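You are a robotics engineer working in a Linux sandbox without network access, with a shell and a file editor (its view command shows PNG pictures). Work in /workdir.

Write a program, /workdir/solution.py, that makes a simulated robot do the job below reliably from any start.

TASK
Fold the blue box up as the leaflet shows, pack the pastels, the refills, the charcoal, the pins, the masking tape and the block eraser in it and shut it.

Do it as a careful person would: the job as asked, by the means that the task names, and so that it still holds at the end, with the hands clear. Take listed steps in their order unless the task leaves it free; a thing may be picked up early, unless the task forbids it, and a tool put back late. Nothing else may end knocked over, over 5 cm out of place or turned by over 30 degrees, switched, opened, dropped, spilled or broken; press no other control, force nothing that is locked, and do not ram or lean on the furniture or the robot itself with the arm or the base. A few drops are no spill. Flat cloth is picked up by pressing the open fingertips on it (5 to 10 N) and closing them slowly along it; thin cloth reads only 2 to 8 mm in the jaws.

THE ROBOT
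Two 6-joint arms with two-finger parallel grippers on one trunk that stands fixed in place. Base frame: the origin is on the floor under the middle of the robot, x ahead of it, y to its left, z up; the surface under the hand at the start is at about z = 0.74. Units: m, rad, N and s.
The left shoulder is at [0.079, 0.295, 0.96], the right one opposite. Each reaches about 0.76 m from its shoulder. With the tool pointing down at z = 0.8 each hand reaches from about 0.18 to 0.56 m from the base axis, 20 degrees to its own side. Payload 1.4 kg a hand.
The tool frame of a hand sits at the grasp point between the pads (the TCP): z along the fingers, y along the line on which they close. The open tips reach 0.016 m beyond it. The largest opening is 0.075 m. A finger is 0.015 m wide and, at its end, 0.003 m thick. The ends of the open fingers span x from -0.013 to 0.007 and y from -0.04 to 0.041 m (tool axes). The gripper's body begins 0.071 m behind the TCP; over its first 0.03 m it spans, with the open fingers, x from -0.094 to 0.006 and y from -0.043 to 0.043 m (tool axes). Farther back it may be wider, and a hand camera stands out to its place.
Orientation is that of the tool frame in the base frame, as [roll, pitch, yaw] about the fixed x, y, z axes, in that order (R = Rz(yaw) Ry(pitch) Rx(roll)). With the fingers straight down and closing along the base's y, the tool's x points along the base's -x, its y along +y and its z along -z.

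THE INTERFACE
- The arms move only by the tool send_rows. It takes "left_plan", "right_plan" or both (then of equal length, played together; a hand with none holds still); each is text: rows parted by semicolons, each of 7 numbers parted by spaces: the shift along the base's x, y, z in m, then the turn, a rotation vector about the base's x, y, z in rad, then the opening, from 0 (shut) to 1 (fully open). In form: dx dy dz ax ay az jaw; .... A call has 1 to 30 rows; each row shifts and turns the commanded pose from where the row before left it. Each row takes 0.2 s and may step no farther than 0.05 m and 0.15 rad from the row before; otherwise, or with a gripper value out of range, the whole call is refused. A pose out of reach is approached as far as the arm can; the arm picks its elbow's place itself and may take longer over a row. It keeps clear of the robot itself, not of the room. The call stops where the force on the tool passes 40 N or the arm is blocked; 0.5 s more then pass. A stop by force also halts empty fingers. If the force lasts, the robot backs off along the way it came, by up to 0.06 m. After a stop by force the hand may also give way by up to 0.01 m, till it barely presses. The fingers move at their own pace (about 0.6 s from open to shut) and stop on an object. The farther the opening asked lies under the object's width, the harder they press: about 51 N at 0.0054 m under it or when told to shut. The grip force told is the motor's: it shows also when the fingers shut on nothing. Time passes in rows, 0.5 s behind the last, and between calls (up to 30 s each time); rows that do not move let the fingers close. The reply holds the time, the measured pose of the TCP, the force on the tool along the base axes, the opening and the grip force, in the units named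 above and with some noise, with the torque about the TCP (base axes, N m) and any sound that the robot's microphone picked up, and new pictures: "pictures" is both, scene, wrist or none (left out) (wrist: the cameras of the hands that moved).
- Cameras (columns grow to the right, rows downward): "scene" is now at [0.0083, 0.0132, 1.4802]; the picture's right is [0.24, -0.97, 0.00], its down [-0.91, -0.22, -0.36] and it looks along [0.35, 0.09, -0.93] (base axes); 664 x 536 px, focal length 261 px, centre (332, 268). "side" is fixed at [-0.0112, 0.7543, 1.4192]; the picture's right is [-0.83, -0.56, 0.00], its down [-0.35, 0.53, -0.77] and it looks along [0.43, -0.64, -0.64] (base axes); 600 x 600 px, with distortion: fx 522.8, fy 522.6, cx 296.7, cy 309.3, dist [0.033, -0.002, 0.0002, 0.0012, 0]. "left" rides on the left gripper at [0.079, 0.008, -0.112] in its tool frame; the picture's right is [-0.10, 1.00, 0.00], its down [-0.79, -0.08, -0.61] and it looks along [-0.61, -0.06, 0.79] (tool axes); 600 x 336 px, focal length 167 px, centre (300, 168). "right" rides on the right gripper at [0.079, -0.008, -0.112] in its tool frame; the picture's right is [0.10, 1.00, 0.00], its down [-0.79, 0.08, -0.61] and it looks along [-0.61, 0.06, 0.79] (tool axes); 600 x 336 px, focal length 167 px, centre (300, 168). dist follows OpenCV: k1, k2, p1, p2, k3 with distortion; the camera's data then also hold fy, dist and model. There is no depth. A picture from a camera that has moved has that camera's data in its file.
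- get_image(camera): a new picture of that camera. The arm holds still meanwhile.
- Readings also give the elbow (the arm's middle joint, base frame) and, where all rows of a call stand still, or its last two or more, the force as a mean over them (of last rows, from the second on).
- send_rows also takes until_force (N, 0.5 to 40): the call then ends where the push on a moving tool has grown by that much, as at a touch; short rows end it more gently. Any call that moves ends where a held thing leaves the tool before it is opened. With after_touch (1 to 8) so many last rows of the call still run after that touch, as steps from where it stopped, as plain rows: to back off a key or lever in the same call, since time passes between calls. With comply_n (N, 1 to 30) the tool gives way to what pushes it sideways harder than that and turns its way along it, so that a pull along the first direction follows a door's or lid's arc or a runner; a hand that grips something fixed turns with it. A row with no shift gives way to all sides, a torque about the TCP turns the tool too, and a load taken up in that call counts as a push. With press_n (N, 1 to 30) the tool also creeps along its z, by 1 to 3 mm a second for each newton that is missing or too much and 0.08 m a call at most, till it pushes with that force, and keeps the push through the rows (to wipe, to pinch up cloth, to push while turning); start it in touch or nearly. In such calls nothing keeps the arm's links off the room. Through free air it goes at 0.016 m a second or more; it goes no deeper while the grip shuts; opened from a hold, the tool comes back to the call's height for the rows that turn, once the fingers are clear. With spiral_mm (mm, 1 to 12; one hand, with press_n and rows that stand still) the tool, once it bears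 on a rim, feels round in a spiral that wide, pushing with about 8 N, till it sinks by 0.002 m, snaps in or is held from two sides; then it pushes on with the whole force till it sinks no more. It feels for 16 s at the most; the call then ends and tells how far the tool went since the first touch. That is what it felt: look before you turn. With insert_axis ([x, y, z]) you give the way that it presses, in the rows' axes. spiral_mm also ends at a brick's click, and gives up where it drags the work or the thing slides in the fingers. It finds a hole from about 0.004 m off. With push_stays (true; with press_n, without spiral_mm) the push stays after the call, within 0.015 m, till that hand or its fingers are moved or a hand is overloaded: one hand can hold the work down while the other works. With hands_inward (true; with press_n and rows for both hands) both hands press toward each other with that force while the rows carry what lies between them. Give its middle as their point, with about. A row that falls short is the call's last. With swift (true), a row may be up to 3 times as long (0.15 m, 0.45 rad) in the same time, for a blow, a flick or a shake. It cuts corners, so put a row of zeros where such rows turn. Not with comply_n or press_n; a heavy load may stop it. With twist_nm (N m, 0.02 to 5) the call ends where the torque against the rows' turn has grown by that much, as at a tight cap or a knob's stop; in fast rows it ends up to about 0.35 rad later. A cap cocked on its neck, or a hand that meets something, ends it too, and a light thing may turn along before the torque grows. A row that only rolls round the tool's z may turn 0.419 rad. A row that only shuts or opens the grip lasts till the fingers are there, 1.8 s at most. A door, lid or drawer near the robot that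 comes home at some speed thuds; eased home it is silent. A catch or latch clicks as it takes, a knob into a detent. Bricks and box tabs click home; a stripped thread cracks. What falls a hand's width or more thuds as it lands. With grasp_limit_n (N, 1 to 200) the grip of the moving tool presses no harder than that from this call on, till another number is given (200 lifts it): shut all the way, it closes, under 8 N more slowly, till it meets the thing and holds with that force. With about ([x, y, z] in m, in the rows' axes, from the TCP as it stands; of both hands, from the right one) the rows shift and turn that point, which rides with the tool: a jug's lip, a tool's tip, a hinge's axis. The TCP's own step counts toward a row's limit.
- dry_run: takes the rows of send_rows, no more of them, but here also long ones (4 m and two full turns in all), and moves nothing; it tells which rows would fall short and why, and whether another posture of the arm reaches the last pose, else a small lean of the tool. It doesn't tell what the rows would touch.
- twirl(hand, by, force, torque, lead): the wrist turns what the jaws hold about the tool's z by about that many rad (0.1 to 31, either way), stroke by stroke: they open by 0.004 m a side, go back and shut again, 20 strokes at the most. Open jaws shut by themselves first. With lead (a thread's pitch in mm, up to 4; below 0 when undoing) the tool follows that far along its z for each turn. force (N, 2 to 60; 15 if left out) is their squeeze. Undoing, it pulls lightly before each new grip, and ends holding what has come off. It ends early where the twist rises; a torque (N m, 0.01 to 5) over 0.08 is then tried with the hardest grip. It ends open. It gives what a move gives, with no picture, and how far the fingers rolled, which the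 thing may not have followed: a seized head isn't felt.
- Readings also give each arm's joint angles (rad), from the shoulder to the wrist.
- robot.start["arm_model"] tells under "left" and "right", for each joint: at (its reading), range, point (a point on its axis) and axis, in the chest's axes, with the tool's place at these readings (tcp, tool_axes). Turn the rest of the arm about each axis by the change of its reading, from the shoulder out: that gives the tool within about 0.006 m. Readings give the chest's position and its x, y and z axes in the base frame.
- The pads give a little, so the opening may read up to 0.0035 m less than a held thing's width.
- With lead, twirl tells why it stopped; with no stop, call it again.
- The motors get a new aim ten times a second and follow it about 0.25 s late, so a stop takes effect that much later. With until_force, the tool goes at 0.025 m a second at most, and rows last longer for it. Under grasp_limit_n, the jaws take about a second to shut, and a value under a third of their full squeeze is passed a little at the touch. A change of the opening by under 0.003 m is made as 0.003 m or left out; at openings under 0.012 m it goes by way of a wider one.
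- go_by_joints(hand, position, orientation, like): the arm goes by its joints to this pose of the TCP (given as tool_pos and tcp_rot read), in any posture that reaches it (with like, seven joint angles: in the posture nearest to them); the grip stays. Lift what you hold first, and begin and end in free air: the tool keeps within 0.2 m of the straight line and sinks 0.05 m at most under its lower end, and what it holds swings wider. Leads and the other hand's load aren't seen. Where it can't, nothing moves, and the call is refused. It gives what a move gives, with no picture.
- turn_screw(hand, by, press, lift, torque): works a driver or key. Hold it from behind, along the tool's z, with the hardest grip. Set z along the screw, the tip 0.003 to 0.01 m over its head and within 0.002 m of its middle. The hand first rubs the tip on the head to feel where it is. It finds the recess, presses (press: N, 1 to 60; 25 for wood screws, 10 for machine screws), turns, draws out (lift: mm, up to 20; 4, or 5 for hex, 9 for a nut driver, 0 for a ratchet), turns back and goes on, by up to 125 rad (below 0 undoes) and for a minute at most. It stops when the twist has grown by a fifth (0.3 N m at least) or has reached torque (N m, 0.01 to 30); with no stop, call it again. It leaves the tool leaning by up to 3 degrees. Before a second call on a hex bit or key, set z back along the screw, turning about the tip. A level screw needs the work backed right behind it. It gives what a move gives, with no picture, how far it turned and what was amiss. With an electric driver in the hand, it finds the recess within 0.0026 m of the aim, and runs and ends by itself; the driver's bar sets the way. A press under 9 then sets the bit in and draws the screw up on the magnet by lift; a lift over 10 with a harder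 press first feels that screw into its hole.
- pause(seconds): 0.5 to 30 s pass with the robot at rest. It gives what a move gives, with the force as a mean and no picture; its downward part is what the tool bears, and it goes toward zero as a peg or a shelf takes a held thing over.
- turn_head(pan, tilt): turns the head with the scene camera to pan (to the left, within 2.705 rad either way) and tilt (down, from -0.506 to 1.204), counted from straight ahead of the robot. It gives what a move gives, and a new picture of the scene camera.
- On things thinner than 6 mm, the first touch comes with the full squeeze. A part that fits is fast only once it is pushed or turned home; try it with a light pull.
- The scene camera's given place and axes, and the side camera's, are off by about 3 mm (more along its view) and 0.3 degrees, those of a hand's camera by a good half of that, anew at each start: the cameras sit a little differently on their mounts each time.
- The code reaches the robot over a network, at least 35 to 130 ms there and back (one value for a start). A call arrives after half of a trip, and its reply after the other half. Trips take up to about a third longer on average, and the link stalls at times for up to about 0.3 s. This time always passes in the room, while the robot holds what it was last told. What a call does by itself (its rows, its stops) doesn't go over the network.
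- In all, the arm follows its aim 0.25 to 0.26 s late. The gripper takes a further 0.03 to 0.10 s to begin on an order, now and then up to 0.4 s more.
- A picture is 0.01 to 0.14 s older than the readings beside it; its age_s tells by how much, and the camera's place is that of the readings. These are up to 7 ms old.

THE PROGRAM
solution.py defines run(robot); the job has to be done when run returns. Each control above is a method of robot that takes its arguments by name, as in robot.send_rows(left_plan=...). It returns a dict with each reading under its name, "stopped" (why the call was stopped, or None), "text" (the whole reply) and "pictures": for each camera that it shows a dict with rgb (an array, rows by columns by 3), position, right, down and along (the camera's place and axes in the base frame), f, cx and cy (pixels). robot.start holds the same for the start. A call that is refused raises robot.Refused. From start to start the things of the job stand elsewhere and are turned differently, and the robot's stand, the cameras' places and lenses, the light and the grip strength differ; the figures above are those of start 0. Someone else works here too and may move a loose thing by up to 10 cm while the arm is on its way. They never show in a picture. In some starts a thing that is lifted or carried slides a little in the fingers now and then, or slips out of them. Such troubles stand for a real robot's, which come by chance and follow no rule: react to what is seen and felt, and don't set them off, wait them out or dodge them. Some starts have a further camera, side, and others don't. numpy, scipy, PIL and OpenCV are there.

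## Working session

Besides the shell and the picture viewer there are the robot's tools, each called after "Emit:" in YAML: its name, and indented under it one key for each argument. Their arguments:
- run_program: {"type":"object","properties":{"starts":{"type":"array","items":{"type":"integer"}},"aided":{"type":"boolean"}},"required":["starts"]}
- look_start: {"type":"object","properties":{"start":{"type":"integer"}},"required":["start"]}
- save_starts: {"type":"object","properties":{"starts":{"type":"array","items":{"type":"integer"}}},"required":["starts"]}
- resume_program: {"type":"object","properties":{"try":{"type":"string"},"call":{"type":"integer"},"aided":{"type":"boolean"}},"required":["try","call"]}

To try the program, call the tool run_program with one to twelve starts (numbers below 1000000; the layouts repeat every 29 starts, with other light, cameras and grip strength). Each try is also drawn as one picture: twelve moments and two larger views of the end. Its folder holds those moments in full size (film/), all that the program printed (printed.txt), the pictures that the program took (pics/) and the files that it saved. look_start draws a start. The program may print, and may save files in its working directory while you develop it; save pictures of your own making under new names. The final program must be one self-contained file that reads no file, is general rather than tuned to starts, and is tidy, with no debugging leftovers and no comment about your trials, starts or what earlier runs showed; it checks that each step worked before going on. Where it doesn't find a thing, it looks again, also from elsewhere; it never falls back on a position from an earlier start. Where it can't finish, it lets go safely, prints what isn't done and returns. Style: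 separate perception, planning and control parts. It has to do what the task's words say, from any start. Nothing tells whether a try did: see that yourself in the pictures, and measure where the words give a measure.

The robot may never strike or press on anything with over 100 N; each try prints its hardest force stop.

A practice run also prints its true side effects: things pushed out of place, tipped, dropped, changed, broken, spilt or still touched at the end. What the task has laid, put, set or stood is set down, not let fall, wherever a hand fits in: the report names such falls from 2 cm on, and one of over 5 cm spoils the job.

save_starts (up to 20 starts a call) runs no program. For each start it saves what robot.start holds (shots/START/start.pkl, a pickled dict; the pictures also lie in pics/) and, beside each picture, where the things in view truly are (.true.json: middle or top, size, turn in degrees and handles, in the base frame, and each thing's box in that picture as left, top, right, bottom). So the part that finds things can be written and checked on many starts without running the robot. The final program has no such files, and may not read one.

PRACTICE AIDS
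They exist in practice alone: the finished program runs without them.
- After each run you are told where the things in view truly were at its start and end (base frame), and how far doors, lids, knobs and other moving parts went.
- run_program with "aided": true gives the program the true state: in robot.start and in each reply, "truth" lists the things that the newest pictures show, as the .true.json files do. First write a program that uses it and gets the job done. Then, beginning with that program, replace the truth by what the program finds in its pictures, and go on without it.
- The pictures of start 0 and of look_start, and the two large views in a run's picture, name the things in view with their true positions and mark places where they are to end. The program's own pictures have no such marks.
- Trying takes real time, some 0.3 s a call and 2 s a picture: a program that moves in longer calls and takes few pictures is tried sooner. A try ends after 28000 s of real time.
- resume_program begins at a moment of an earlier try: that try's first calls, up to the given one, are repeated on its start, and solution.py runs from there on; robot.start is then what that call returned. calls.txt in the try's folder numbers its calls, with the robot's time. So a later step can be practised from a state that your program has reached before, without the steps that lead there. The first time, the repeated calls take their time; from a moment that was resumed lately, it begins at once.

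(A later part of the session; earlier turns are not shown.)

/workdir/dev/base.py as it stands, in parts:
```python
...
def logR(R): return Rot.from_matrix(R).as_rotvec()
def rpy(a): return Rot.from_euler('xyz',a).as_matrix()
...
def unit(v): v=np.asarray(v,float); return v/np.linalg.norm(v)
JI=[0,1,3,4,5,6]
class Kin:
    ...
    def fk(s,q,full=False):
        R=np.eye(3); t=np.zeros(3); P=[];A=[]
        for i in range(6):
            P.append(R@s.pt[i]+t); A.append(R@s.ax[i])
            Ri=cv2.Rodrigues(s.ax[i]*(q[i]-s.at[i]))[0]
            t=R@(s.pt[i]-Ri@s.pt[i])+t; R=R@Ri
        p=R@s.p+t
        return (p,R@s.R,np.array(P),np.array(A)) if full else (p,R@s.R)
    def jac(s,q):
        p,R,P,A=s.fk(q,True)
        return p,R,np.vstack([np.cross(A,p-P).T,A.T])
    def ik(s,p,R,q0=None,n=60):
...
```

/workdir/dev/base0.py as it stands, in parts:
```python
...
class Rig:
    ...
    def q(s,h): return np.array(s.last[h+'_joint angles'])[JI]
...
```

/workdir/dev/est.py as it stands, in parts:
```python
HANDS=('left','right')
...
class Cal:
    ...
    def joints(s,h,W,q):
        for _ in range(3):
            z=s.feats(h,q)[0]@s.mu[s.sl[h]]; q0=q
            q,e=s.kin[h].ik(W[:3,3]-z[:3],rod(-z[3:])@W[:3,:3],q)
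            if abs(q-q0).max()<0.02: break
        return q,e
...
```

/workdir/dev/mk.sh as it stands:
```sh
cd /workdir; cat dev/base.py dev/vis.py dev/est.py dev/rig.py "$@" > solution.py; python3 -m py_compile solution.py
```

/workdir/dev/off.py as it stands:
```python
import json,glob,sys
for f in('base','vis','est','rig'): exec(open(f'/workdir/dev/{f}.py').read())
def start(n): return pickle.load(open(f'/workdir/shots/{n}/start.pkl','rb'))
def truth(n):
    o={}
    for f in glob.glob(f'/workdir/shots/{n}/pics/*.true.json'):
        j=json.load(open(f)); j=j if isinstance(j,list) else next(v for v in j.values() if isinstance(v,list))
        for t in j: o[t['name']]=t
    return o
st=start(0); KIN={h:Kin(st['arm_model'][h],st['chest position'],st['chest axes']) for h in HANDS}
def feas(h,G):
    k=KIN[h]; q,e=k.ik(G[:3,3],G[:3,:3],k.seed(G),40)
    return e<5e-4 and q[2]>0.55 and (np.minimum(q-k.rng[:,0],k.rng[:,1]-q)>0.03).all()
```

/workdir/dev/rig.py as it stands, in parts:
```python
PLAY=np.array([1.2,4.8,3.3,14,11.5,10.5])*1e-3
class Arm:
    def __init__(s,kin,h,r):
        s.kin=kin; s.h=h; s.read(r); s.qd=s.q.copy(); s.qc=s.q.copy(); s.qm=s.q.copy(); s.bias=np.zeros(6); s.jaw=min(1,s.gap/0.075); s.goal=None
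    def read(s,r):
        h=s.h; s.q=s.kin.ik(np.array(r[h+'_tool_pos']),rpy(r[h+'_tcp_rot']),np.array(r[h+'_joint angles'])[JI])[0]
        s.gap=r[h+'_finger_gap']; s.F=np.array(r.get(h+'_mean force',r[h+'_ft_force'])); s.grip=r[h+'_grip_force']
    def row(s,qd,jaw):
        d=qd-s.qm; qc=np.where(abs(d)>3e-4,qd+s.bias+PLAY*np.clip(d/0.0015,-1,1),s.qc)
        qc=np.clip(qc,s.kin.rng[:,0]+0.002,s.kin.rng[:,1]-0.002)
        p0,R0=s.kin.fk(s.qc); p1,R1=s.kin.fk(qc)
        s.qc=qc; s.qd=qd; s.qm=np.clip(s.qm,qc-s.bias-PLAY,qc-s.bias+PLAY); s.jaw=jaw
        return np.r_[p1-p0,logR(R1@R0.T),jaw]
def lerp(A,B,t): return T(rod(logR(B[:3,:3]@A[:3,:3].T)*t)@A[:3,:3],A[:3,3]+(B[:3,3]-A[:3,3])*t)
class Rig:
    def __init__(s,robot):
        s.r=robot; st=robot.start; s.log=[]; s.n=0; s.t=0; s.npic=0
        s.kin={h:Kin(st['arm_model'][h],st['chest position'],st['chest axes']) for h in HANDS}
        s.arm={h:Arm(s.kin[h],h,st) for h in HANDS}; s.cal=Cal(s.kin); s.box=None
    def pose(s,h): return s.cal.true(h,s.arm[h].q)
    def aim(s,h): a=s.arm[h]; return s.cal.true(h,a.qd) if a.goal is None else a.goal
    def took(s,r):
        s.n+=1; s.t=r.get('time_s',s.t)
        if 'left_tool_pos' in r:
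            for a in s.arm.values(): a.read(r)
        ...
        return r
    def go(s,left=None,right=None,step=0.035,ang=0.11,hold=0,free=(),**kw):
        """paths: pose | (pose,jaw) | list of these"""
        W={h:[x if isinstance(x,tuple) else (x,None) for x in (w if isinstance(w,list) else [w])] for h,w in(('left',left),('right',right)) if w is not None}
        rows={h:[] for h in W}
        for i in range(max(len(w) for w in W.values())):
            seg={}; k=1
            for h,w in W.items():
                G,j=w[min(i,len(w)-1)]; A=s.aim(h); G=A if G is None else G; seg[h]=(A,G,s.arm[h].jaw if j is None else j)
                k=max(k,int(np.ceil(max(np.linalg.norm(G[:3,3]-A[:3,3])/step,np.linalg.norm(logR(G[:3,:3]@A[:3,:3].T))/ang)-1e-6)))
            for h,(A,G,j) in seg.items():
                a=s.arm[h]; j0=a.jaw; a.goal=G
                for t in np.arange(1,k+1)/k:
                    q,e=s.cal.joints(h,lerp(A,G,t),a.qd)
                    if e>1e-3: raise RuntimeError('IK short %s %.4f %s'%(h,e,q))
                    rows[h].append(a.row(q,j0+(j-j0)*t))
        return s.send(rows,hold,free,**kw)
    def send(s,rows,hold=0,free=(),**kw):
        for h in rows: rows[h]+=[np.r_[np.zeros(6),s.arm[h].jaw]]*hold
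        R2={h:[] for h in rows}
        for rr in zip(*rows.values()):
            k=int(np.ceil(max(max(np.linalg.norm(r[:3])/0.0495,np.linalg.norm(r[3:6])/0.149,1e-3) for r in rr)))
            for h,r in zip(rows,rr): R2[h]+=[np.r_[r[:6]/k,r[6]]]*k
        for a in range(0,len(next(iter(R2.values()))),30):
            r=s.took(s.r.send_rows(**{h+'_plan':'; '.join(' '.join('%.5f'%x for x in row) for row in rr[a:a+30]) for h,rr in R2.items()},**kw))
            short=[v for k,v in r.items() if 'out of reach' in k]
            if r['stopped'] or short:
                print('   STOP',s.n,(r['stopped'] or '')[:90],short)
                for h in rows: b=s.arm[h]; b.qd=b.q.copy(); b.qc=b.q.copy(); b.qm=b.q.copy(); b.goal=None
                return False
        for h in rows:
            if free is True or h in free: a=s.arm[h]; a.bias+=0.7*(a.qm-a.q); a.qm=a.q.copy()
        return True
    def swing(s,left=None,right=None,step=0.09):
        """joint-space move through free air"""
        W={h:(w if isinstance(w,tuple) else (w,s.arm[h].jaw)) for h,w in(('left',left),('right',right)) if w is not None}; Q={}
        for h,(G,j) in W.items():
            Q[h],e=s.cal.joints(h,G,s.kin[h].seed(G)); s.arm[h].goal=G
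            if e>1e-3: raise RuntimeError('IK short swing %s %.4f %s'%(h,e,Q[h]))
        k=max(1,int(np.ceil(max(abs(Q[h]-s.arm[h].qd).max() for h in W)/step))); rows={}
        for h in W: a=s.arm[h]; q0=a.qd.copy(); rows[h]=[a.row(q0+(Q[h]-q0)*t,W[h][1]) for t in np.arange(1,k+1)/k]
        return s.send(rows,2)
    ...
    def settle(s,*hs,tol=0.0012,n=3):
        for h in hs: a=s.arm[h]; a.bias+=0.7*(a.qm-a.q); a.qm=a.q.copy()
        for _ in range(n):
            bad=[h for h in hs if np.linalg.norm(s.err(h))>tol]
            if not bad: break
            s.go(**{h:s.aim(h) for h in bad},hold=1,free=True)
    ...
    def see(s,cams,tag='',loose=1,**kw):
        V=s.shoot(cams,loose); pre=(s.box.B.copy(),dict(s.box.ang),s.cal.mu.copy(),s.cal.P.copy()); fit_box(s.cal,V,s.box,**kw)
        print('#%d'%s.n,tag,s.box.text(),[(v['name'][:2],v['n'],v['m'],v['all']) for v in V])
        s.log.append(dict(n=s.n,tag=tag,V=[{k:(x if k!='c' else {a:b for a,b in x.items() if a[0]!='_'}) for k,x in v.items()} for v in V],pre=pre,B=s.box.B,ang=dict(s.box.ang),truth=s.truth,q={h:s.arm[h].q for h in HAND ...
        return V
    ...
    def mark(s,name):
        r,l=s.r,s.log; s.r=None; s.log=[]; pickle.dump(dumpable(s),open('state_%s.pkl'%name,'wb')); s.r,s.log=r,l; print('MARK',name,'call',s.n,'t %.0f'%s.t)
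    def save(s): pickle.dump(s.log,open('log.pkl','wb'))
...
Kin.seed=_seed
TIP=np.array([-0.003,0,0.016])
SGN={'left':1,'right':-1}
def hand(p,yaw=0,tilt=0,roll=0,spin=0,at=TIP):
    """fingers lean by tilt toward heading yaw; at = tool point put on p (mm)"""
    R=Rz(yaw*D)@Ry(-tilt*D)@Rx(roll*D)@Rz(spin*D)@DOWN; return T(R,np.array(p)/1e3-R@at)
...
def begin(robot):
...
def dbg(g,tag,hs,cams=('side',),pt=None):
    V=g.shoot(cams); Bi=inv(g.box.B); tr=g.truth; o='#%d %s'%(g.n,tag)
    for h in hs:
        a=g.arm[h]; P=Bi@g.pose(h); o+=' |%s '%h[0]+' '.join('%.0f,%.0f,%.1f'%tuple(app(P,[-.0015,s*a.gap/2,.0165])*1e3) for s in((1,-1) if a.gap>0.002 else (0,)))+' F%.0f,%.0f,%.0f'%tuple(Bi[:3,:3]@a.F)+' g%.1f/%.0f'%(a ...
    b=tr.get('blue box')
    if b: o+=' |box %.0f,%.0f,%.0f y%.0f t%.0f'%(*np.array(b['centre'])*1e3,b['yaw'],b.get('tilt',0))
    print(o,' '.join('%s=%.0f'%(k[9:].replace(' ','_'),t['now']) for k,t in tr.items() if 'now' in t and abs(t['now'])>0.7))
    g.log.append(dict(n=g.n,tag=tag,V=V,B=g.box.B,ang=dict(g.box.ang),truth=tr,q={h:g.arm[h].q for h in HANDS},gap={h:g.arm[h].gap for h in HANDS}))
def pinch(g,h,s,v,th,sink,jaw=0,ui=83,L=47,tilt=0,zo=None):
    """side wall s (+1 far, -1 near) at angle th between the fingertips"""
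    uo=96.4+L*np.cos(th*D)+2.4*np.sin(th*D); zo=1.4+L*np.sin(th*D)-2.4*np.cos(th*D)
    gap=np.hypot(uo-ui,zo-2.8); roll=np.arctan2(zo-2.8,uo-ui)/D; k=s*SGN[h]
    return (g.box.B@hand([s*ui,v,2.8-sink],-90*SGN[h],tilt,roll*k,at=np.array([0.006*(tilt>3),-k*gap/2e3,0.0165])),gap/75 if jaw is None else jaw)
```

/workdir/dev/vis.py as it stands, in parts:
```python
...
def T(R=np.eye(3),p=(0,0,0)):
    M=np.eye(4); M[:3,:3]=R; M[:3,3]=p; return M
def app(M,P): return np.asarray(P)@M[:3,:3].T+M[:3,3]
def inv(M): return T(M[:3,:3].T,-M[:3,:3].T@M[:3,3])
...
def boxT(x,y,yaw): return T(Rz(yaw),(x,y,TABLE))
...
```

```bash
cd /workdir; cat > dev/e12.py <<'EOF'
import re
def run(robot):
    g=Rig(robot); rng=np.random.default_rng(0); out=[]
    g.swing(left=(hand([360,200,830],-30,10),1),right=(hand([360,-200,830],30,10),1))
    f=lambda rows:'; '.join(' '.join('%.5f'%x for x in r) for r in rows)
    S=np.array([[0,0,0,.02],[-.02,0,-.05,.04],[-.045,0,-.1,.055],[-.044,0,-.16,.04],[.079,0,-.115,.025]])
    def dist(A,B): return (np.linalg.norm(app(A,S[:,:3])[:,None]-app(B,S[:,:3]),axis=2)-S[:,3]-S[:,3,None]).min()
    def ok(h,G):
        k=g.kin[h]; q,e=k.ik(G[:3,3],G[:3,:3],k.seed(G),25); return q if e<5e-4 and q[2]>0.5 and (np.minimum(q-k.rng[:,0],k.rng[:,1]-q)>0.05).all() else None
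    def mk(h,z): s=SGN[h]; return hand([z[0],s*z[1],z[2]],-s*z[3],z[4],s*z[5])
    P0={h:T(g.kin[h].fk(g.arm[h].qc)[1],g.kin[h].fk(g.arm[h].qc)[0]) for h in HANDS}; t0=time.time()
    while time.time()-t0<420:
        body=rng.random()<0.25; rows={h:[] for h in HANDS}; rec=[]; cur=dict(P0); jaw={h:float(rng.choice([0,1])) for h in HANDS}
        Z0={h:np.array([rng.uniform(300,470),0,rng.uniform(745,880),rng.uniform(-40,130),rng.uniform(-15,45),rng.uniform(-40,40)]) for h in HANDS}; yc=rng.uniform(-130,80)
        for it in range(40):
            if len(rec)>=14: break
            Z={h:Z0[h]+rng.normal(size=6)*[25,0,20,10,8,8] for h in HANDS}; G={}; A={}
            if body:
                Z['left'][:2]=rng.uniform(170,300),yc+160; Z['right']=np.array([360,260,830,0,10,0.])
                for h in HANDS: G[h]=mk(h,Z[h]); A[h]=T(p=[0.06*(h=='left'),0,0])@G[h]
            else:
                want=rng.uniform(0,0.07)
                for d in range(200,-60,-4):
                    for h in HANDS: Z[h][1]=SGN[h]*yc+d; G[h]=mk(h,Z[h])
                    if dist(G['left'],G['right'])<want: break
                for h in HANDS: A[h]=T(p=[0,0.04*SGN[h],0])@G[h]
            Q={h:ok(h,G[h]) for h in HANDS}
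            if any(q is None for q in Q.values()):
                if it>3 and not rec: break
                continue
            for h in HANDS:
                for W in(A[h],G[h]): rows[h].append(np.r_[W[:3,3]-cur[h][:3,3],logR(W[:3,:3]@cur[h][:3,:3].T),jaw[h]]); cur[h]=W
            rec.append(Q)
        if not rec: continue
        try: r=robot.dry_run(**{h+'_plan':f(rows[h]) for h in HANDS})
        except robot.Refused as e: continue
        out.append((body,rec,jaw,r['text']))
    pickle.dump(out,open('guard.pkl','wb')); print(len(out),sum(len(o[1]) for o in out))
EOF
bash dev/mk.sh dev/e12.py
```

```text
(no output)
```

Emit:
run_program:
  starts: [14]
  aided: true

```text
start 14: the program ran to its end; ended at 132 s after 582 calls; force stops 0; side effects: none; picture: runs/015_start14/film.png
truly, at the start (base frame, m): blue box middle [0.481, 0.011, 0.741], turned 3.0 degrees; pastels middle [0.65, 0.409, 0.753], turned 94.0 degrees; blue box inside top [0.481, 0.013, 0.743], turned 3.0 degrees; refills middle [0.379, -0.25, 0.753], turned -91.0 degrees; charcoal middle [0.565, 0.409, 0.753], turned 84.0 degrees; pins middle [0.464, -0.258, 0.753], turned -101.0 degrees; masking tape middle [0.48, 0.41, 0.754], turned 93.0 degrees; block eraser middle [0.549, -0.266, 0.753], turned -92.0 degrees; blue box left front ear middle [0.367, -0.096, 0.741], turned to -0.0 degrees (shut 90.0, open 0.0); blue box left side middle [0.361, 0.004, 0.741], turned to 0.0 degrees (shut 90.0, open 0.0); blue box wall top middle [0.488, -0.114, 0.741], turned to -0.0 degrees (shut 90.0, open 0.0); blue box front wall middle [0.487, -0.087, 0.741], turned to -0.0 degrees (shut 90.0, open 0.0); blue box inner wall middle [0.49, -0.14, 0.741], turned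 to 0.0 degrees (shut 90.0, open 0.0); cork pad middle [0.464, -0.258, 0.742], turned -95.0 degrees; blue box left back ear middle [0.356, 0.101, 0.741], turned to 0.0 degrees (shut 90.0, open 0.0); blue box back wall middle [0.476, 0.108, 0.741], turned to -0.0 degrees (shut 90.0, open 0.0)
truly, at the end (base frame, m): blue box middle [0.481, 0.011, 0.741], turned 3.0 degrees; pastels middle [0.65, 0.409, 0.753], turned 94.0 degrees; blue box inside top [0.481, 0.013, 0.743], turned 3.0 degrees; refills middle [0.379, -0.25, 0.753], turned -91.0 degrees; charcoal middle [0.565, 0.409, 0.753], turned 84.0 degrees; pins middle [0.464, -0.258, 0.753], turned -101.0 degrees; masking tape middle [0.48, 0.41, 0.754], turned 93.0 degrees; block eraser middle [0.549, -0.266, 0.753], turned -92.0 degrees; blue box left lid wing middle [0.361, 0.198, 0.741], turned to 0.0 degrees (shut 90.0, open 0.0); blue box left back ear middle [0.356, 0.101, 0.741], turned to 0.0 degrees (shut 90.0, open 0.0); blue box lid middle [0.47, 0.201, 0.741], turned to 0.0 degrees (shut 90.0, open 0.0); blue box left front ear middle [0.367, -0.096, 0.741], turned to -0.0 degrees (shut 90.0, open 0.0); cork pad middle [0.464, -0.258, 0.742], turned -95.0 degrees; blue box lid flap middle [0.466, 0.289, 0.741], turned to 0.0 degrees (shut 90.0, open 0.0); blue box inner wall middle [0.49, -0.14, 0.741], turned to 0.0 degrees (shut 90.0, open 0.0); blue box back wall middle [0.476, 0.108, 0.741], turned to -0.0 degrees (shut 90.0, open 0.0)
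truly, parts that move: blue box left front ear turns from 90 (shut) to 0 (open) degrees: -0 at the start, -0 to -0 on the way, -0 at the end; blue box left side turns from 90 (shut) to 0 (open) degrees: 0 at the start, 0 to 0 on the way, 0 at the end; blue box wall top turns from 90 (shut) to 0 (open) degrees: -0 at the start, -0 to -0 on the way, -0 at the end; blue box front wall turns from 90 (shut) to 0 (open) degrees: -0 at the start, -0 to -0 on the way, -0 at the end; blue box inner wall turns from 90 (shut) to 0 (open) degrees: 0 at the start, 0 to 0 on the way, 0 at the end; blue box left back ear turns from 90 (shut) to 0 (open) degrees: 0 at the start, 0 to 0 on the way, 0 at the end; blue box back wall turns from 90 (shut) to 0 (open) degrees: -0 at the start, -0 to -0 on the way, -0 at the end; blue box left lid wing turns from 90 (shut) to 0 (open) degrees: 0 at the start, 0 to 0 on the way, 0 at the end
581 7877
```

```bash
cd /workdir; cat > tmp/t4.py <<'EOF'
exec(open('/workdir/dev/off.py').read())
import re
from scipy.optimize import minimize
s14=start(14); KIN={h:Kin(s14['arm_model'][h],s14['chest position'],s14['chest axes']) for h in HANDS}
out=pickle.load(open('runs/015_start14/guard.pkl','rb'))
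X={0:[],1:[]}
for body,rec,jaw,text in out:
    bad=set()
    for m in re.finditer(r'fall short: row ([\d, ]+)',text): bad|={int(x) for x in re.findall(r'\d+',m.group(1))}
    for k,Q in enumerate(rec):
        if 2*k+1 in bad: continue
        X[int(body)].append((Q,jaw,2*k+2 in bad))
print([(len(x),np.mean([a[2] for a in x])) for x in X.values()]); print(out[3][3][:300])
def links(h,q):
    p,R,P,A=KIN[h].fk(q,True); return T(R,p),P
def prep(x):
    F={h:[links(h,a[0][h]) for a in x] for h in HANDS}
    return {h:np.array([f[0] for f in F[h]]) for h in HANDS},{h:np.array([f[1] for f in F[h]]) for h in HANDS},np.array([a[2] for a in x]),{h:np.array([a[1][h] for a in x]) for h in HANDS}
pickle.dump([prep(X[0]),prep(X[1])],open('tmp/guard.pkl','wb'))
M,P,y,J=prep(X[0])
def spheres(th,h,M=M,P=P):
    K=len(th)//4; S=th[:4*K].reshape(K,4)/1e3
    C=np.einsum('nij,kj->nki',M[h][:,:3,:3],S[:,:3])+M[h][:,None,:3,3]
    return C,S[:,3]
def loss(th):
    A,ra=spheres(th,'left'); B,rb=spheres(th,'right'); V=A[:,:,None]-B[:,None]; N=np.linalg.norm(V,axis=3); d=(N-ra[:,None]-rb)*1e3
    m=d.min((1,2)); w=np.exp(-(d-m[:,None,None])/1.0); w/=w.sum((1,2))[:,None,None]
    sg=np.where(y,1,-1); z=sg*m/2.5; L=np.logaddexp(0,z); L2=np.log1p(L); gm=sg/2.5/(1+np.exp(-z))/(1+L)
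    W=w*gm[:,None,None]; U=V/N[...,None]*W[...,None]
    gC=np.einsum('nij,nki->kj',M['left'][:,:3,:3],U.sum(2))-np.einsum('nij,nki->kj',M['right'][:,:3,:3],U.sum(1))
    gr=-(W.sum((0,2))+W.sum((0,1))); loss.acc=np.mean((m<0)==y); loss.m=m
    return L2.sum()+1e-3*((th-th0)**2).sum(),np.c_[gC,gr].ravel()+2e-3*(th-th0)
th0=np.array([[0,0,0,25],[-15,0,-45,40],[-75,30,-90,35],[-75,-30,-90,35],[-15,30,-90,35],[-15,-30,-90,35],[-44,0,-130,50],[-44,0,-180,50],[79,0,-115,35],[30,0,-115,25]],float).ravel()
loss(th0); print(loss.acc)
r=minimize(loss,th0,jac=True,method='L-BFGS-B',options=dict(maxiter=250)); loss(r.x); print(loss.acc,r.fun); print(np.round(r.x.reshape(-1,4)).astype(int).tolist())
m=loss.m; print('wrong: ',np.percentile(m[(m<0)!=y],[1,5,25,50,75,95,99]))
np.save('tmp/sph.npy',r.x)
Mb,Pb,yb,_=prep(X[1]); C,rr=spheres(r.x,'left',Mb,Pb)
def lb(t):
    e=np.maximum(np.stack([C[...,0]*1e3-t[0],np.maximum(t[1]-C[...,2]*1e3,C[...,2]*1e3-t[2])],-1),0); m=(np.linalg.norm(e,axis=2)-rr*1e3).min(1); lb.acc=np.mean((m<0)==yb)
    return np.log1p(np.logaddexp(0,np.where(yb,1,-1)*m/2.5)).sum()
for t0 in([160,800,893],[160,700,860]):
    rb=minimize(lb,t0,method='Nelder-Mead'); lb(rb.x); print(rb.x,lb.acc)
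EOF
python3 tmp/t4.py
```

```text
[(4793, np.float64(0.20383893177550594)), (1734, np.float64(0.25259515570934254))]
left hand would fall short: row 2, 4, 6, 12, 17, 18, 19, 20, 21, 28 (row 2: the arm would meet the robot's body; short by 0.045 m and 0.0 rad; no clear posture reaches the last pose from here)
0.689755894012101
0.8794074692259545 1043.272446577019
[[7, 25, 15, 1], [-21, -8, -29, 26], [-65, 21, -92, 28], [-65, -78, -67, -10], [0, 36, -76, 17], [-13, -24, -66, 22], [-50, -12, -159, 57], [-47, 3, -178, 64], [125, 5, -114, -5], [28, -3, -131, 21]]
wrong:  [-27.6543 -18.0396  -4.2611   3.8448  15.3204  38.7006  82.4011]
[177.0456 773.2145 872.8033] 0.8979238754325259
[177.0349 645.3782 872.715 ] 0.8985005767012687
```

```bash
cd /workdir; cat > tmp/t5.py <<'EOF'
exec(open('/workdir/dev/off.py').read())
from scipy.optimize import minimize
(M,P,y,J),(Mb,Pb,yb,Jb)=pickle.load(open('tmp/guard.pkl','rb'))
M={h:np.r_[M[h],Mb[h]] for h in HANDS}; P={h:np.r_[P[h],Pb[h]]*1e3 for h in HANDS}; J={h:np.r_[J[h],Jb[h]] for h in HANDS}; nb=len(yb); y=np.r_[y,yb]
NJ=np.array([[1,0,0,0,0,0],[0,1,0,0,0,0],[0,0,1,0,0,0],[0,0,0,1,0,0],[0,0,.33,.67,0,0],[0,0,.67,.33,0,0],[0,0,0,0,1,0],[0,0,0,.5,.5,0]])[2:]
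def sph(S,rj,h):
    S=S.copy(); L=np.repeat(S[None,:,:3],len(y),0); L[:,0,1]+=37.5*J[h]; L[:,1,1]-=37.5*J[h]; L[:,2,1]+=37.5*J[h]; L[:,3,1]-=37.5*J[h]
    C=np.einsum('nij,nkj->nki',M[h][:,:3,:3],L)+M[h][:,None,:3,3]*1e3
    return np.concatenate([C,np.einsum('kj,njc->nkc',NJ,P[h])],1).astype(np.float32),np.r_[S[:,3],rj].astype(np.float32)
def loss(th,sc):
    S=th[:4*K].reshape(K,4); rj=th[4*K:-2]; bx,bz=th[-2:]
    A,ra=sph(S,rj,'left'); B,rb=sph(S,rj,'right'); V=A[:,:,None]-B[:,None]; N=np.linalg.norm(V,axis=3); d=N-ra[:,None]-rb
    C=np.concatenate([A,B],1); E=np.maximum(np.stack([C[...,0]-bx,0*C[...,0],C[...,2]-bz],-1),0); NE=np.linalg.norm(E,axis=2)+1e-6; e=NE-np.r_[ra,rb]
    m=np.minimum(d.min((1,2)),e.min(1)); w=np.exp(-(d-m[:,None,None])/sc*2); we=np.exp(-(e-m[:,None])/sc*2); tot=w.sum((1,2))+we.sum(1)
    sg=np.where(y,1,-1); z=sg*m/sc; L=np.logaddexp(0,z); gm=sg/sc/(1+np.exp(-np.clip(z,-30,30)))/(1+L)/tot
    W=w*gm[:,None,None]; U=V/N[...,None]*W[...,None]; We=we*gm[:,None]; Ue=E/NE[...,None]*We[...,None]; n=len(ra)
    gA=U.sum(2)+Ue[:,:n]; gB=-U.sum(1)+Ue[:,n:]
    gC=np.einsum('nij,nki->kj',M['left'][:,:3,:3],gA[:,:K])+np.einsum('nij,nki->kj',M['right'][:,:3,:3],gB[:,:K])
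    gr=-(W.sum((0,2))+W.sum((0,1))+We.sum(0)[:n]+We.sum(0)[n:]); loss.m=m
    return np.log1p(L).sum()+4e-3*((th-th0)**2).sum(),np.r_[np.c_[gC,gr[:K]].ravel(),gr[K:],-Ue[...,0].sum(),-Ue[...,2].sum()]+8e-3*(th-th0)
S0=np.array([[0,0,5,12],[0,0,5,12],[-15,10,-45,22],[-15,-10,-45,22],[-80,35,-85,22],[-80,-35,-85,22],[-10,35,-85,22],[-10,-35,-85,22],[-45,0,-95,40],[-44,0,-140,45],[79,0,-118,30],[30,0,-125,20],[-44,0,-180,50]],float); K=len(S0)
th0=np.r_[S0.ravel(),[45]*6,175,875]; th=th0
for sc in(6,3):
    th=minimize(loss,th,args=(sc,),jac=True,method='L-BFGS-B',options=dict(maxiter=80)).x; loss(th,sc); m=loss.m; ok=(m<0)==y; print(ok[:-nb].mean(),ok[-nb:].mean())
print(np.round(th[:4*K].reshape(K,4)).astype(int).tolist(),np.round(th[4*K:]))
for a,b in((-99,-15),(-15,-5),(-5,0),(0,5),(5,10),(10,20),(20,40),(40,200)): s=(m>a)&(m<=b); print(a,b,s.sum(),'%.2f'%y[s].mean(),end=' | ')
np.save('tmp/sph.npy',th)
EOF
time python3 tmp/t5.py
```

```text
0.893594825787607 0.9394463667820069
0.902774880033382 0.9521337946943483
[[-7, -23, -5, 13], [1, 6, 2, 6], [-4, 7, -51, 8], [-5, 15, -26, 14], [-78, 56, -61, -1], [-76, -56, -71, 3], [-5, 38, -72, 8], [-6, -44, -60, 11], [-63, 4, -93, 26], [-40, -7, -135, 32], [80, 6, -119, 7], [29, -5, -121, 8], [-52, 5, -184, 36]] [ 53.  50.  39.  44.  47.  50. 170. 868.]
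-99 -15 416 0.91 | -15 -5 608 0.86 | -5 0 336 0.64 | 0 5 333 0.36 | 5 10 433 0.18 | 10 20 959 0.08 | 20 40 1731 0.02 | 40 200 1711 0.00 | 
real	0m55.738s
user	0m59.119s
sys	0m5.621s
```

```bash
cd /workdir; cat >> dev/off.py <<'EOF'
_th=np.load('/workdir/tmp/sph.npy'); _S=_th[:52].reshape(13,4); _NJ=np.array([[0,0,1,0,0,0],[0,0,0,1,0,0],[0,0,.33,.67,0,0],[0,0,.67,.33,0,0],[0,0,0,0,1,0],[0,0,0,.5,.5,0]])
def balls(h,G,jaw):
    k=KIN[h]; q,e=k.ik(G[:3,3],G[:3,:3],k.seed(G),40); P=k.fk(q,True)[2]; L=_S[:,:3].copy(); L[:4,1]+=37.5*jaw*np.array([1,-1,1,-1])
    marg=min(np.minimum(q-k.rng[:,0],k.rng[:,1]-q).min(),q[2]-0.55) if e<5e-4 else -9
    return np.r_[app(G,L/1e3),_NJ@P]*1e3,np.r_[_S[:,3],_th[52:58]],marg
def clear(L,R):
    """(arm-arm mm, body mm left/right, joint margins)"""
    A,r,ml=balls('left',*L); B,_,mr=balls('right',*R)
    body=lambda C:(np.linalg.norm(np.maximum(np.c_[C[:,0]-170,C[:,2]-868],0),axis=1)-r).min()
    return (np.linalg.norm(A[:,None]-B,axis=2)-r-r[:,None]).min(),body(A),body(B),ml,mr
EOF
cat > dev/e13.py <<'EOF'
def run(robot):
    g=begin(robot); B=g.box.B; data={h:[] for h in HANDS}; old=g.took
    def took(r):
        old(r)
        if 'left_tool_pos' in r:
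            for h in HANDS:
                a=g.arm[h]; J=g.kin[h].jac(a.q)[2]; data[h].append(np.r_[a.qc-a.q,J.T@np.r_[r[h+'_ft_force'],r[h+'_wrist_torque']]])
        return r
    g.took=took
    P=lambda v,d,sp=0:(B@hand(np.array([-70,v,0])+d,-30*np.sign(v),12,0,sp),0.5)
    g.swing(left=P(200,[0,0,20]),right=P(-110,[0,0,20]))
    for d,sp in(([0,0,-6],0),([15,0,-8],0),([-15,0,-8],8),([0,15,-8],0),([0,-15,-8],-8),([0,0,-10],8),([0,0,20],0)):
        g.go(left=P(200,d,sp),right=P(-110,d,sp),step=0.008,hold=2)
    for h in HANDS:
        X=np.array(data[h]); k=(X[:,:6]*X[:,6:]).sum(0)/(X[:,:6]**2).sum(0); print(h,k,np.std(X[:,6:]-k*X[:,:6],0),abs(X[:,6:]).max(0))
EOF
bash dev/mk.sh dev/e13.py
```

```text
(no output)
```

Emit:
run_program:
  starts: [8]

```text
start 8: the program ran to its end; ended at 28 s after 21 calls; force stops 3, the hardest at 58 N; side effects: none; picture: runs/016_start8/film.png
truly, at the start (base frame, m): blue box middle [0.389, -0.069, 0.741], turned -10.0 degrees; pastels middle [0.442, 0.316, 0.753], turned -68.0 degrees; blue box inside top [0.389, -0.067, 0.743], turned -10.0 degrees; refills middle [0.335, -0.362, 0.753], turned -89.0 degrees; charcoal middle [0.523, 0.342, 0.753], turned -78.0 degrees; pins middle [0.419, -0.366, 0.753], turned -99.0 degrees; masking tape middle [0.603, 0.368, 0.754], turned -69.0 degrees; block eraser middle [0.504, -0.37, 0.753], turned -90.0 degrees; blue box front wall middle [0.372, -0.165, 0.741], turned to -0.0 degrees (shut 90.0, open 0.0); blue box wall top middle [0.367, -0.192, 0.741], turned to -0.0 degrees (shut 90.0, open 0.0); blue box inner wall middle [0.363, -0.218, 0.741], turned to 0.0 degrees (shut 90.0, open 0.0); blue box left front ear middle [0.253, -0.147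, 0.741], turned to -0.0 degrees (shut 90.0, open 0.0); blue box right front ear middle [0.49, -0.188, 0.741], turned to -0.0 degrees (shut 90.0, open 0.0); blue box left side middle [0.27, -0.048, 0.741], turned to 0.0 degrees (shut 90.0, open 0.0); blue box right side middle [0.507, -0.09, 0.741], turned to 0.0 degrees (shut 90.0, open 0.0); cork pad middle [0.419, -0.366, 0.742], turned -93.0 degrees
truly, at the end (base frame, m): blue box middle [0.389, -0.069, 0.742], turned -10.0 degrees; pastels middle [0.442, 0.316, 0.753], turned -68.0 degrees; blue box inside top [0.389, -0.067, 0.743], turned -10.0 degrees; refills middle [0.335, -0.362, 0.753], turned -89.0 degrees; charcoal middle [0.523, 0.342, 0.753], turned -78.0 degrees; pins middle [0.419, -0.366, 0.753], turned -99.0 degrees; masking tape middle [0.603, 0.368, 0.754], turned -69.0 degrees; block eraser middle [0.504, -0.37, 0.753], turned -90.0 degrees; blue box left lid wing middle [0.314, 0.14, 0.742], turned to 0.5 degrees (shut 90.0, open 0.0); blue box left front ear middle [0.253, -0.147, 0.742], turned to 0.1 degrees (shut 90.0, open 0.0); blue box lid middle [0.422, 0.118, 0.742], turned to 0.1 degrees (shut 90.0, open 0.0); blue box wall top middle [0.367, -0.192, 0.742], turned to 0.1 degrees (shut 90.0, open 0.0); blue box front wall middle [0.372, -0.165, 0.742], turned to 0.0 degrees (shut 90.0, open 0.0); blue box inner wall middle [0.362, -0.218, 0.742], turned to -0.1 degrees (shut 90.0, open 0.0); blue box lid flap middle [0.437, 0.205, 0.742], turned to 0.3 degrees (shut 90.0, open 0.0); blue box left back ear middle [0.287, 0.047, 0.742], turned to 0.0 degrees (shut 90.0, open 0.0)
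truly, parts that move: blue box front wall turns from 90 (shut) to 0 (open) degrees: -0 at the start, -0.2 to -0 on the way, 0 at the end; blue box wall top turns from 90 (shut) to 0 (open) degrees: -0 at the start, -0.7 to 1.2 on the way, 0.1 at the end; blue box inner wall turns from 90 (shut) to 0 (open) degrees: 0 at the start, -0.1 to 1 on the way, -0.1 at the end; blue box left front ear turns from 90 (shut) to 0 (open) degrees: -0 at the start, -0 to 0.1 on the way, 0.1 at the end; blue box right front ear turns from 90 (shut) to 0 (open) degrees: -0 at the start, -0 to -0 on the way, -0 at the end; blue box left side turns from 90 (shut) to 0 (open) degrees: 0 at the start, 0 to 0 on the way, 0 at the end; blue box right side turns from 90 (shut) to 0 (open) degrees: 0 at the start, 0 to 0 on the way, 0 at the end; blue box lid flap turns from 90 (shut) to 0 (open) degrees: 0 at the start, 0 to 0.3 on the way, 0.3 at the end
#4 blank 0.94 box 391.8 -67.2 -10.0  [('sc', 347, 347, 349)]
#7 cal box 391.8 -67.2 -10.0  [('le', 280, 280, 321), ('ri', 249, 250, 300)]
#10 cal box 391.8 -67.2 -10.0  [('le', 215, 216, 277), ('ri', 218, 220, 294)]
#13 cal box 391.8 -67.2 -10.0  [('le', 174, 176, 198), ('ri', 186, 186, 203)]
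   STOP 18 stopped in row 3 (right hand): the force on the tool passed its limit at 43 N (the reading []
   STOP 19 stopped in row 4 (right hand): the force on the tool passed its limit at 47 N (the reading []
   STOP 20 stopped in row 3 (right hand): the force on the tool passed its limit at 58 N (the reading []
left [   0.1576 -109.3742  -45.4207   -7.5517   -7.6627   -0.178 ] [0.4813 3.7588 1.3534 0.6557 0.1059 0.1993] [1.1075 8.7222 4.3842 1.3835 0.2576 0.5269]
right [ -12.0383 -118.1214   -2.8693  -11.5371   -7.2367    0.9097] [0.6664 3.145  1.5861 0.4737 0.1516 0.133 ] [1.2863 8.3069 4.5653 1.8514 0.3949 0.2796]
```

```bash
cd /workdir; python3 - <<'EOF'
s=open('dev/rig.py').read()
a=s.index('PLAY='); b=s.index('def lerp')
s=s[:a]+'''PLAY=np.array([1.2,4.8,3.3,14,11.5,10.5])*1e-3
KP=np.array([80,80,80,10,10,10.])
TIP=np.array([-0.0015,0,0.0165])
class Stop(Exception): pass
class W:
    """waypoint: pose, jaw (0..1), force (base axes) that the tool point `at` exerts"""
    def __init__(s,G=None,jaw=None,F=(0,0,0),at=TIP): s.G=G; s.jaw=jaw; s.F=np.array(F,float); s.at=np.array(at)
    def wrench(s,G): return np.r_[s.F,np.cross(G[:3,:3]@s.at,s.F)]
    def but(s,d=(0,0,0),jaw=None,F=None): return W(T(p=np.array(d)/1e3)@s.G,s.jaw if jaw is None else jaw,s.F if F is None else F,s.at)
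def way(x): return x if isinstance(x,W) else W(*x) if isinstance(x,tuple) else W(x)
class Arm:
    def __init__(s,kin,h,r):
        s.kin=kin; s.h=h; s.read(r); s.bias=np.zeros(6); s.jaw=min(1,s.gap/0.075); s.rebase()
    def rebase(s): s.qd=s.q.copy(); s.qc=s.q.copy(); s.qm=s.q.copy(); s.qf=s.q.copy(); s.goal=None; s.load=np.zeros(6)
    def read(s,r):
        h=s.h; s.q=s.kin.ik(np.array(r[h+'_tool_pos']),rpy(r[h+'_tcp_rot']),np.array(r[h+'_joint angles'])[JI])[0]
        s.gap=r[h+'_finger_gap']; s.F=np.array(r[h+'_ft_force']); s.Tq=np.array(r[h+'_wrist_torque']); s.grip=r[h+'_grip_force']
    def row(s,qd,jaw,load=np.zeros(6)):
        d=qd-s.qm; s.qf=np.where(abs(d)>3e-4,qd+s.bias+PLAY*np.clip(d/0.0015,-1,1),s.qf)
        qc=np.clip(s.qf+(s.kin.jac(qd)[2].T@load/KP if load.any() else 0),s.kin.rng[:,0]+0.002,s.kin.rng[:,1]-0.002)
        p0,R0=s.kin.fk(s.qc); p1,R1=s.kin.fk(qc)
        s.qc=qc; s.qd=qd; s.qm=np.clip(s.qm,s.qf-s.bias-PLAY,s.qf-s.bias+PLAY); s.jaw=jaw; s.load=load
        return np.r_[p1-p0,logR(R1@R0.T),jaw]
'''+s[b:]
a=s.index('    def go('); b=s.index('    def send(')
s=s[:a]+'''    def go(s,left=None,right=None,step=0.035,ang=0.11,hold=0,free=(),**kw):
        P={h:[way(x) for x in (w if isinstance(w,list) else [w])] for h,w in(('left',left),('right',right)) if w is not None}
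        rows={h:[] for h in P}
        for i in range(max(len(w) for w in P.values())):
            seg={}; k=1
            for h,ws in P.items():
                w=ws[min(i,len(ws)-1)]; A=s.aim(h); G=A if w.G is None else w.G; a=s.arm[h]; seg[h]=(A,G,a.jaw,a.jaw if w.jaw is None else w.jaw,a.load,w.wrench(G))
                k=max(k,int(np.ceil(max(np.linalg.norm(G[:3,3]-A[:3,3])/step,np.linalg.norm(logR(G[:3,:3]@A[:3,:3].T))/ang,np.linalg.norm(w.F-a.load[:3])/8)-1e-6)))
            for h,(A,G,j0,j1,l0,l1) in seg.items():
                a=s.arm[h]; a.goal=G
                for t in np.arange(1,k+1)/k:
                    q,e=s.cal.joints(h,lerp(A,G,t),a.qd)
                    if e>1e-3: raise RuntimeError('IK short %s %.4f %s'%(h,e,q))
                    rows[h].append(a.row(q,j0+(j1-j0)*t,l0+(l1-l0)*t))
        return s.send(rows,hold,free,**kw)
'''+s[b:]
s=s.replace("""                for h in rows: b=s.arm[h]; b.qd=b.q.copy(); b.qc=b.q.copy(); b.qm=b.q.copy(); b.goal=None
                return False""","""                for h in rows: s.arm[h].rebase()
                raise Stop(r['stopped'] or short)""")
s=s.replace("""        for h in rows:
            if free is True""","""        for h in rows:
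            a=s.arm[h]; s.kp.append(np.r_[a.qc-a.q,a.kin.jac(a.q)[2].T@np.r_[a.F,a.Tq]])
            if free is True""")
s=s.replace("s.npic=0","s.kp=[]").replace("TIP=np.array([-0.003,0,0.016])\n","")
s=s.replace("W={h:(w if isinstance(w,tuple) else (w,s.arm[h].jaw)) for h,w in(('left',left),('right',right)) if w is not None}; Q={}","W={h:(way(w).G,s.arm[h].jaw if way(w).jaw is None else way(w).jaw) for h,w in(('left',left),('right',right)) if w is not None}; Q={}")
s=s.replace("print('#%d'%s.n,tag,s.box.text(),[(v['name'][:2],v['n'],v['m'],v['all']) for v in V])","tag!='cal' and print('#%d'%s.n,tag,s.box.text(),' '.join('%s%d/%d'%(v['name'][0],v['n'],v['all']) for v in V))")
a=s.index('def pinch(')
s=s[:a]+'''def pt(g,p,yaw=0,tilt=0,roll=0,jaw=0,F=(0,0,0),at=TIP,B=None):
    B=g.box.B if B is None else B
    return W(B@hand(p,yaw,tilt,roll,at=np.array(at)),jaw,B[:3,:3]@np.array(F,float),at)
def where(g,h,at=TIP): return app(inv(g.box.B)@g.pose(h),at)*1e3
def azim(g,h,p,B=None):
    B=g.box.B if B is None else B; x=app(B,np.array(p)/1e3)
    return (np.arctan2(x[1]-0.3*SGN[h],x[0]-0.06)-np.arctan2(B[1,0],B[0,0]))/D
CO=np.array([0.006,0,0.0165])
def drag(g,B2):
    for it in range(3):
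        B=g.box.B; d=inv(B2)@B
        if np.linalg.norm(d[:2,3])<0.006 and abs(d[1,0])<0.025: break
        spots={'left':[-50,225],'right':[-50,-100]}
        P=lambda B,z,F:{h:pt(g,spots[h]+[z],azim(g,h,spots[h]+[0],B),10,0,0.2,F(h),CO,B) for h in HANDS}; Z=lambda h:(0,0,0)
        pull=lambda h:np.r_[3.5*unit(app(inv(B)@B2,np.r_[spots[h],0]/1e3)-np.r_[spots[h],0]/1e3)[:2],-6]
        (g.go if it else g.swing)(**P(B,25,Z)); g.go(**P(B,8,Z),hold=1); g.settle(*HANDS,n=1); g.go(**P(B,2.8,lambda h:(0,0,-6)),step=0.004)
        g.go(**{h:[P(lerp(B,B2,t),2.8,pull)[h] for t in(0.02,0.5,1)]+[P(B2,2.8,lambda h:(0,0,-6))[h],P(B2,15,Z)[h]] for h in HANDS},step=0.012)
        g.go(**P(B2,70,Z),hold=1); g.box.B=B2; g.see(['scene'],'cal',move=0.02,reaches=(30,16,8,4),learn=False); g.see(['left','right'],'drag',move=0.005,reaches=(8,4,2))
'''
open('dev/rig.py','w').write(s)
EOF
cat > dev/e14.py <<'EOF'
def run(robot):
    g=begin(robot)
    try:
        drag(g,boxT(0.385,g.box.B[1,3],0)); g.mark('canon')
        H=lambda z,f=0:pt(g,[30,50,z],-60,28,0,0,(0,0,-f),CO); at=np.array([0,0.0375,0.0165])
        F=lambda u,z,f=(0,0,0):pt(g,[u,-35,z],90,0,-6,1,f,at)
        g.swing(left=H(25),right=F(-149,25)); g.go(left=H(8),right=F(-149,6),hold=1); g.settle(*HANDS)
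        g.go(left=H(2.8,20),right=F(-149,0,(0,0,-5)),step=0.004,hold=1); dbg(g,'down',HANDS,['right']); z0=where(g,'right',at)[2]
        g.go(right=F(-143.4,z0,(9,0,-4)),step=0.004,hold=2); dbg(g,'push',['right'],['right']); r=-96.4-where(g,'right',at)[0]
        arc=lambda a,f,r=47:F(-96.4-r*np.cos(a*D),z0+r*np.sin(a*D),(f*np.cos(a*D)+1*np.sin(a*D),0,-f*np.sin(a*D)+1*np.cos(a*D)))
        for a in(10,25,45,60):
            g.go(right=[arc(a-7,7,r),arc(a,7 if a<40 else 4,r)],step=0.003); dbg(g,'arc%d'%a,['right'],['right'])
        for top in(60,75,90,105,120,135,150,165):
            g.go(right=[arc(a,0,36) for a in range(60,top+1,15)],step=0.008,hold=1); dbg(g,'fold%d'%top,['right'],['right'])
            g.go(right=[arc(a,0,36) for a in range(top,14,-15)],step=0.02); dbg(g,'rel',[],['right'])
            if top in(90,165): g.took(robot.pause(seconds=25)); dbg(g,'wait',[],['right'])
    finally:
        g.save(); X=np.array(g.kp); print((X[:,:6]*X[:,6:]).sum(0)/(X[:,:6]**2).sum(0))
EOF
bash dev/mk.sh dev/e14.py
```

```text
(no output)
```

Emit:
run_program:
  starts: [8]
  aided: true

```text
start 8: the program crashed; ended at 46 s after 46 calls; force stops 0; side effects: postbox is still touched; picture: runs/017_start8/film.png
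truly, at the start (base frame, m): blue box middle [0.389, -0.069, 0.741], turned -10.0 degrees; pastels middle [0.442, 0.316, 0.753], turned -68.0 degrees; blue box inside top [0.389, -0.067, 0.743], turned -10.0 degrees; refills middle [0.335, -0.362, 0.753], turned -89.0 degrees; charcoal middle [0.523, 0.342, 0.753], turned -78.0 degrees; pins middle [0.419, -0.366, 0.753], turned -99.0 degrees; masking tape middle [0.603, 0.368, 0.754], turned -69.0 degrees; block eraser middle [0.504, -0.37, 0.753], turned -90.0 degrees; blue box front wall middle [0.372, -0.165, 0.741], turned to -0.0 degrees (shut 90.0, open 0.0); blue box wall top middle [0.367, -0.192, 0.741], turned to -0.0 degrees (shut 90.0, open 0.0); blue box inner wall middle [0.363, -0.218, 0.741], turned to 0.0 degrees (shut 90.0, open 0.0); blue box left front ear middle [0.253, -0.147, 0.741], turned to -0.0 degrees (shut 90.0, open 0.0); blue box right front ear middle [0.49, -0.188, 0.741], turned to -0.0 degrees (shut 90.0, open 0.0); blue box left side middle [0.27, -0.048, 0.741], turned to 0.0 degrees (shut 90.0, open 0.0); blue box right side middle [0.507, -0.09, 0.741], turned to 0.0 degrees (shut 90.0, open 0.0); cork pad middle [0.419, -0.366, 0.742], turned -93.0 degrees
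truly, at the end (base frame, m): blue box middle [0.387, -0.072, 0.741], turned -3.0 degrees; pastels middle [0.442, 0.316, 0.753], turned -68.0 degrees; blue box inside top [0.387, -0.07, 0.743], turned -3.0 degrees; refills middle [0.335, -0.362, 0.753], turned -89.0 degrees; charcoal middle [0.523, 0.342, 0.753], turned -78.0 degrees; pins middle [0.419, -0.366, 0.753], turned -99.0 degrees; masking tape middle [0.603, 0.368, 0.754], turned -69.0 degrees; block eraser middle [0.504, -0.37, 0.753], turned -90.0 degrees; blue box left side middle [0.267, -0.065, 0.742], turned to 0.1 degrees (shut 90.0, open 0.0); blue box back wall middle [0.393, 0.026, 0.742], turned to 0.2 degrees (shut 90.0, open 0.0); blue box left front ear middle [0.262, -0.165, 0.742], turned to 0.1 degrees (shut 90.0, open 0.0); blue box right back ear middle [0.512, 0.019, 0.741], turned to 0.1 degrees (shut 90.0, open 0.0); blue box right side middle [0.507, -0.078, 0.741], turned to 0.1 degrees (shut 90.0, open 0.0); blue box front wall middle [0.382, -0.169, 0.742], turned to 0.1 degrees (shut 90.0, open 0.0); blue box left back ear middle [0.273, 0.032, 0.742], turned to 0.1 degrees (shut 90.0, open 0.0); blue box lid middle [0.398, 0.118, 0.742], turned to -0.3 degrees (shut 90.0, open 0.0)
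truly, parts that move: blue box front wall turns from 90 (shut) to 0 (open) degrees: -0 at the start, -0.1 to 0.1 on the way, 0.1 at the end; blue box wall top turns from 90 (shut) to 0 (open) degrees: -0 at the start, -0 to 0.5 on the way, 0.5 at the end; blue box inner wall turns from 90 (shut) to 0 (open) degrees: 0 at the start, 0 to 0 on the way, -0 at the end; blue box left front ear turns from 90 (shut) to 0 (open) degrees: -0 at the start, -0 to 0.1 on the way, 0.1 at the end; blue box right front ear turns from 90 (shut) to 0 (open) degrees: -0 at the start, -0 to -0 on the way, -0 at the end; blue box left side turns from 90 (shut) to 0 (open) degrees: 0 at the start, 0 to 0.1 on the way, 0.1 at the end; blue box right side turns from 90 (shut) to 0 (open) degrees: 0 at the start, 0 to 0.1 on the way, 0.1 at the end; blue box lid flap turns from 90 (shut) to 0 (open) degrees: 0 at the start, 0 to 0.4 on the way, 0.4 at the end
#4 blank 0.94 box 391.8 -67.2 -10.0  s347/349
#22 drag box 389.2 -70.2 -6.2  l280/347 r273/350
#31 drag box 389.5 -70.5 -4.0  l282/348 r274/351
#40 drag box 390.0 -70.0 -3.2  l283/348 r273/349
MARK canon call 40 t 38
   STOP 46  ['row 1 (row 1: the arm would meet the other arm; short by 0.005 m and 0.017 rad)']
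[ -15.2615 -245.4476  -74.9627  -10.0917   -3.8872   -4.1977]
Traceback (most recent call last):
  File "solution.py", line 428, in run
    g.go(left=H(2.8,20),right=F(-149,0,(0,0,-5)),step=0.004,hold=1); dbg(g,'down',HANDS,['right']); z0=where(g,'right',at)[2]
    ~~~~^^^^^^^^^^^^^^^^^^^^^^^^^^^^^^^^^^^^^^^^^^^^^^^^^^^^^^^^^^^
  File "solution.py", line 310, in go
    return s.send(rows,hold,free,**kw)
           ~~~~~~^^^^^^^^^^^^^^^^^^^^^
  File "solution.py", line 323, in send
    raise Stop(r['stopped'] or short)
<run_path>.Stop: ['row 1 (row 1: the arm would meet the other arm; short by 0.005 m and 0.017 rad)']
```

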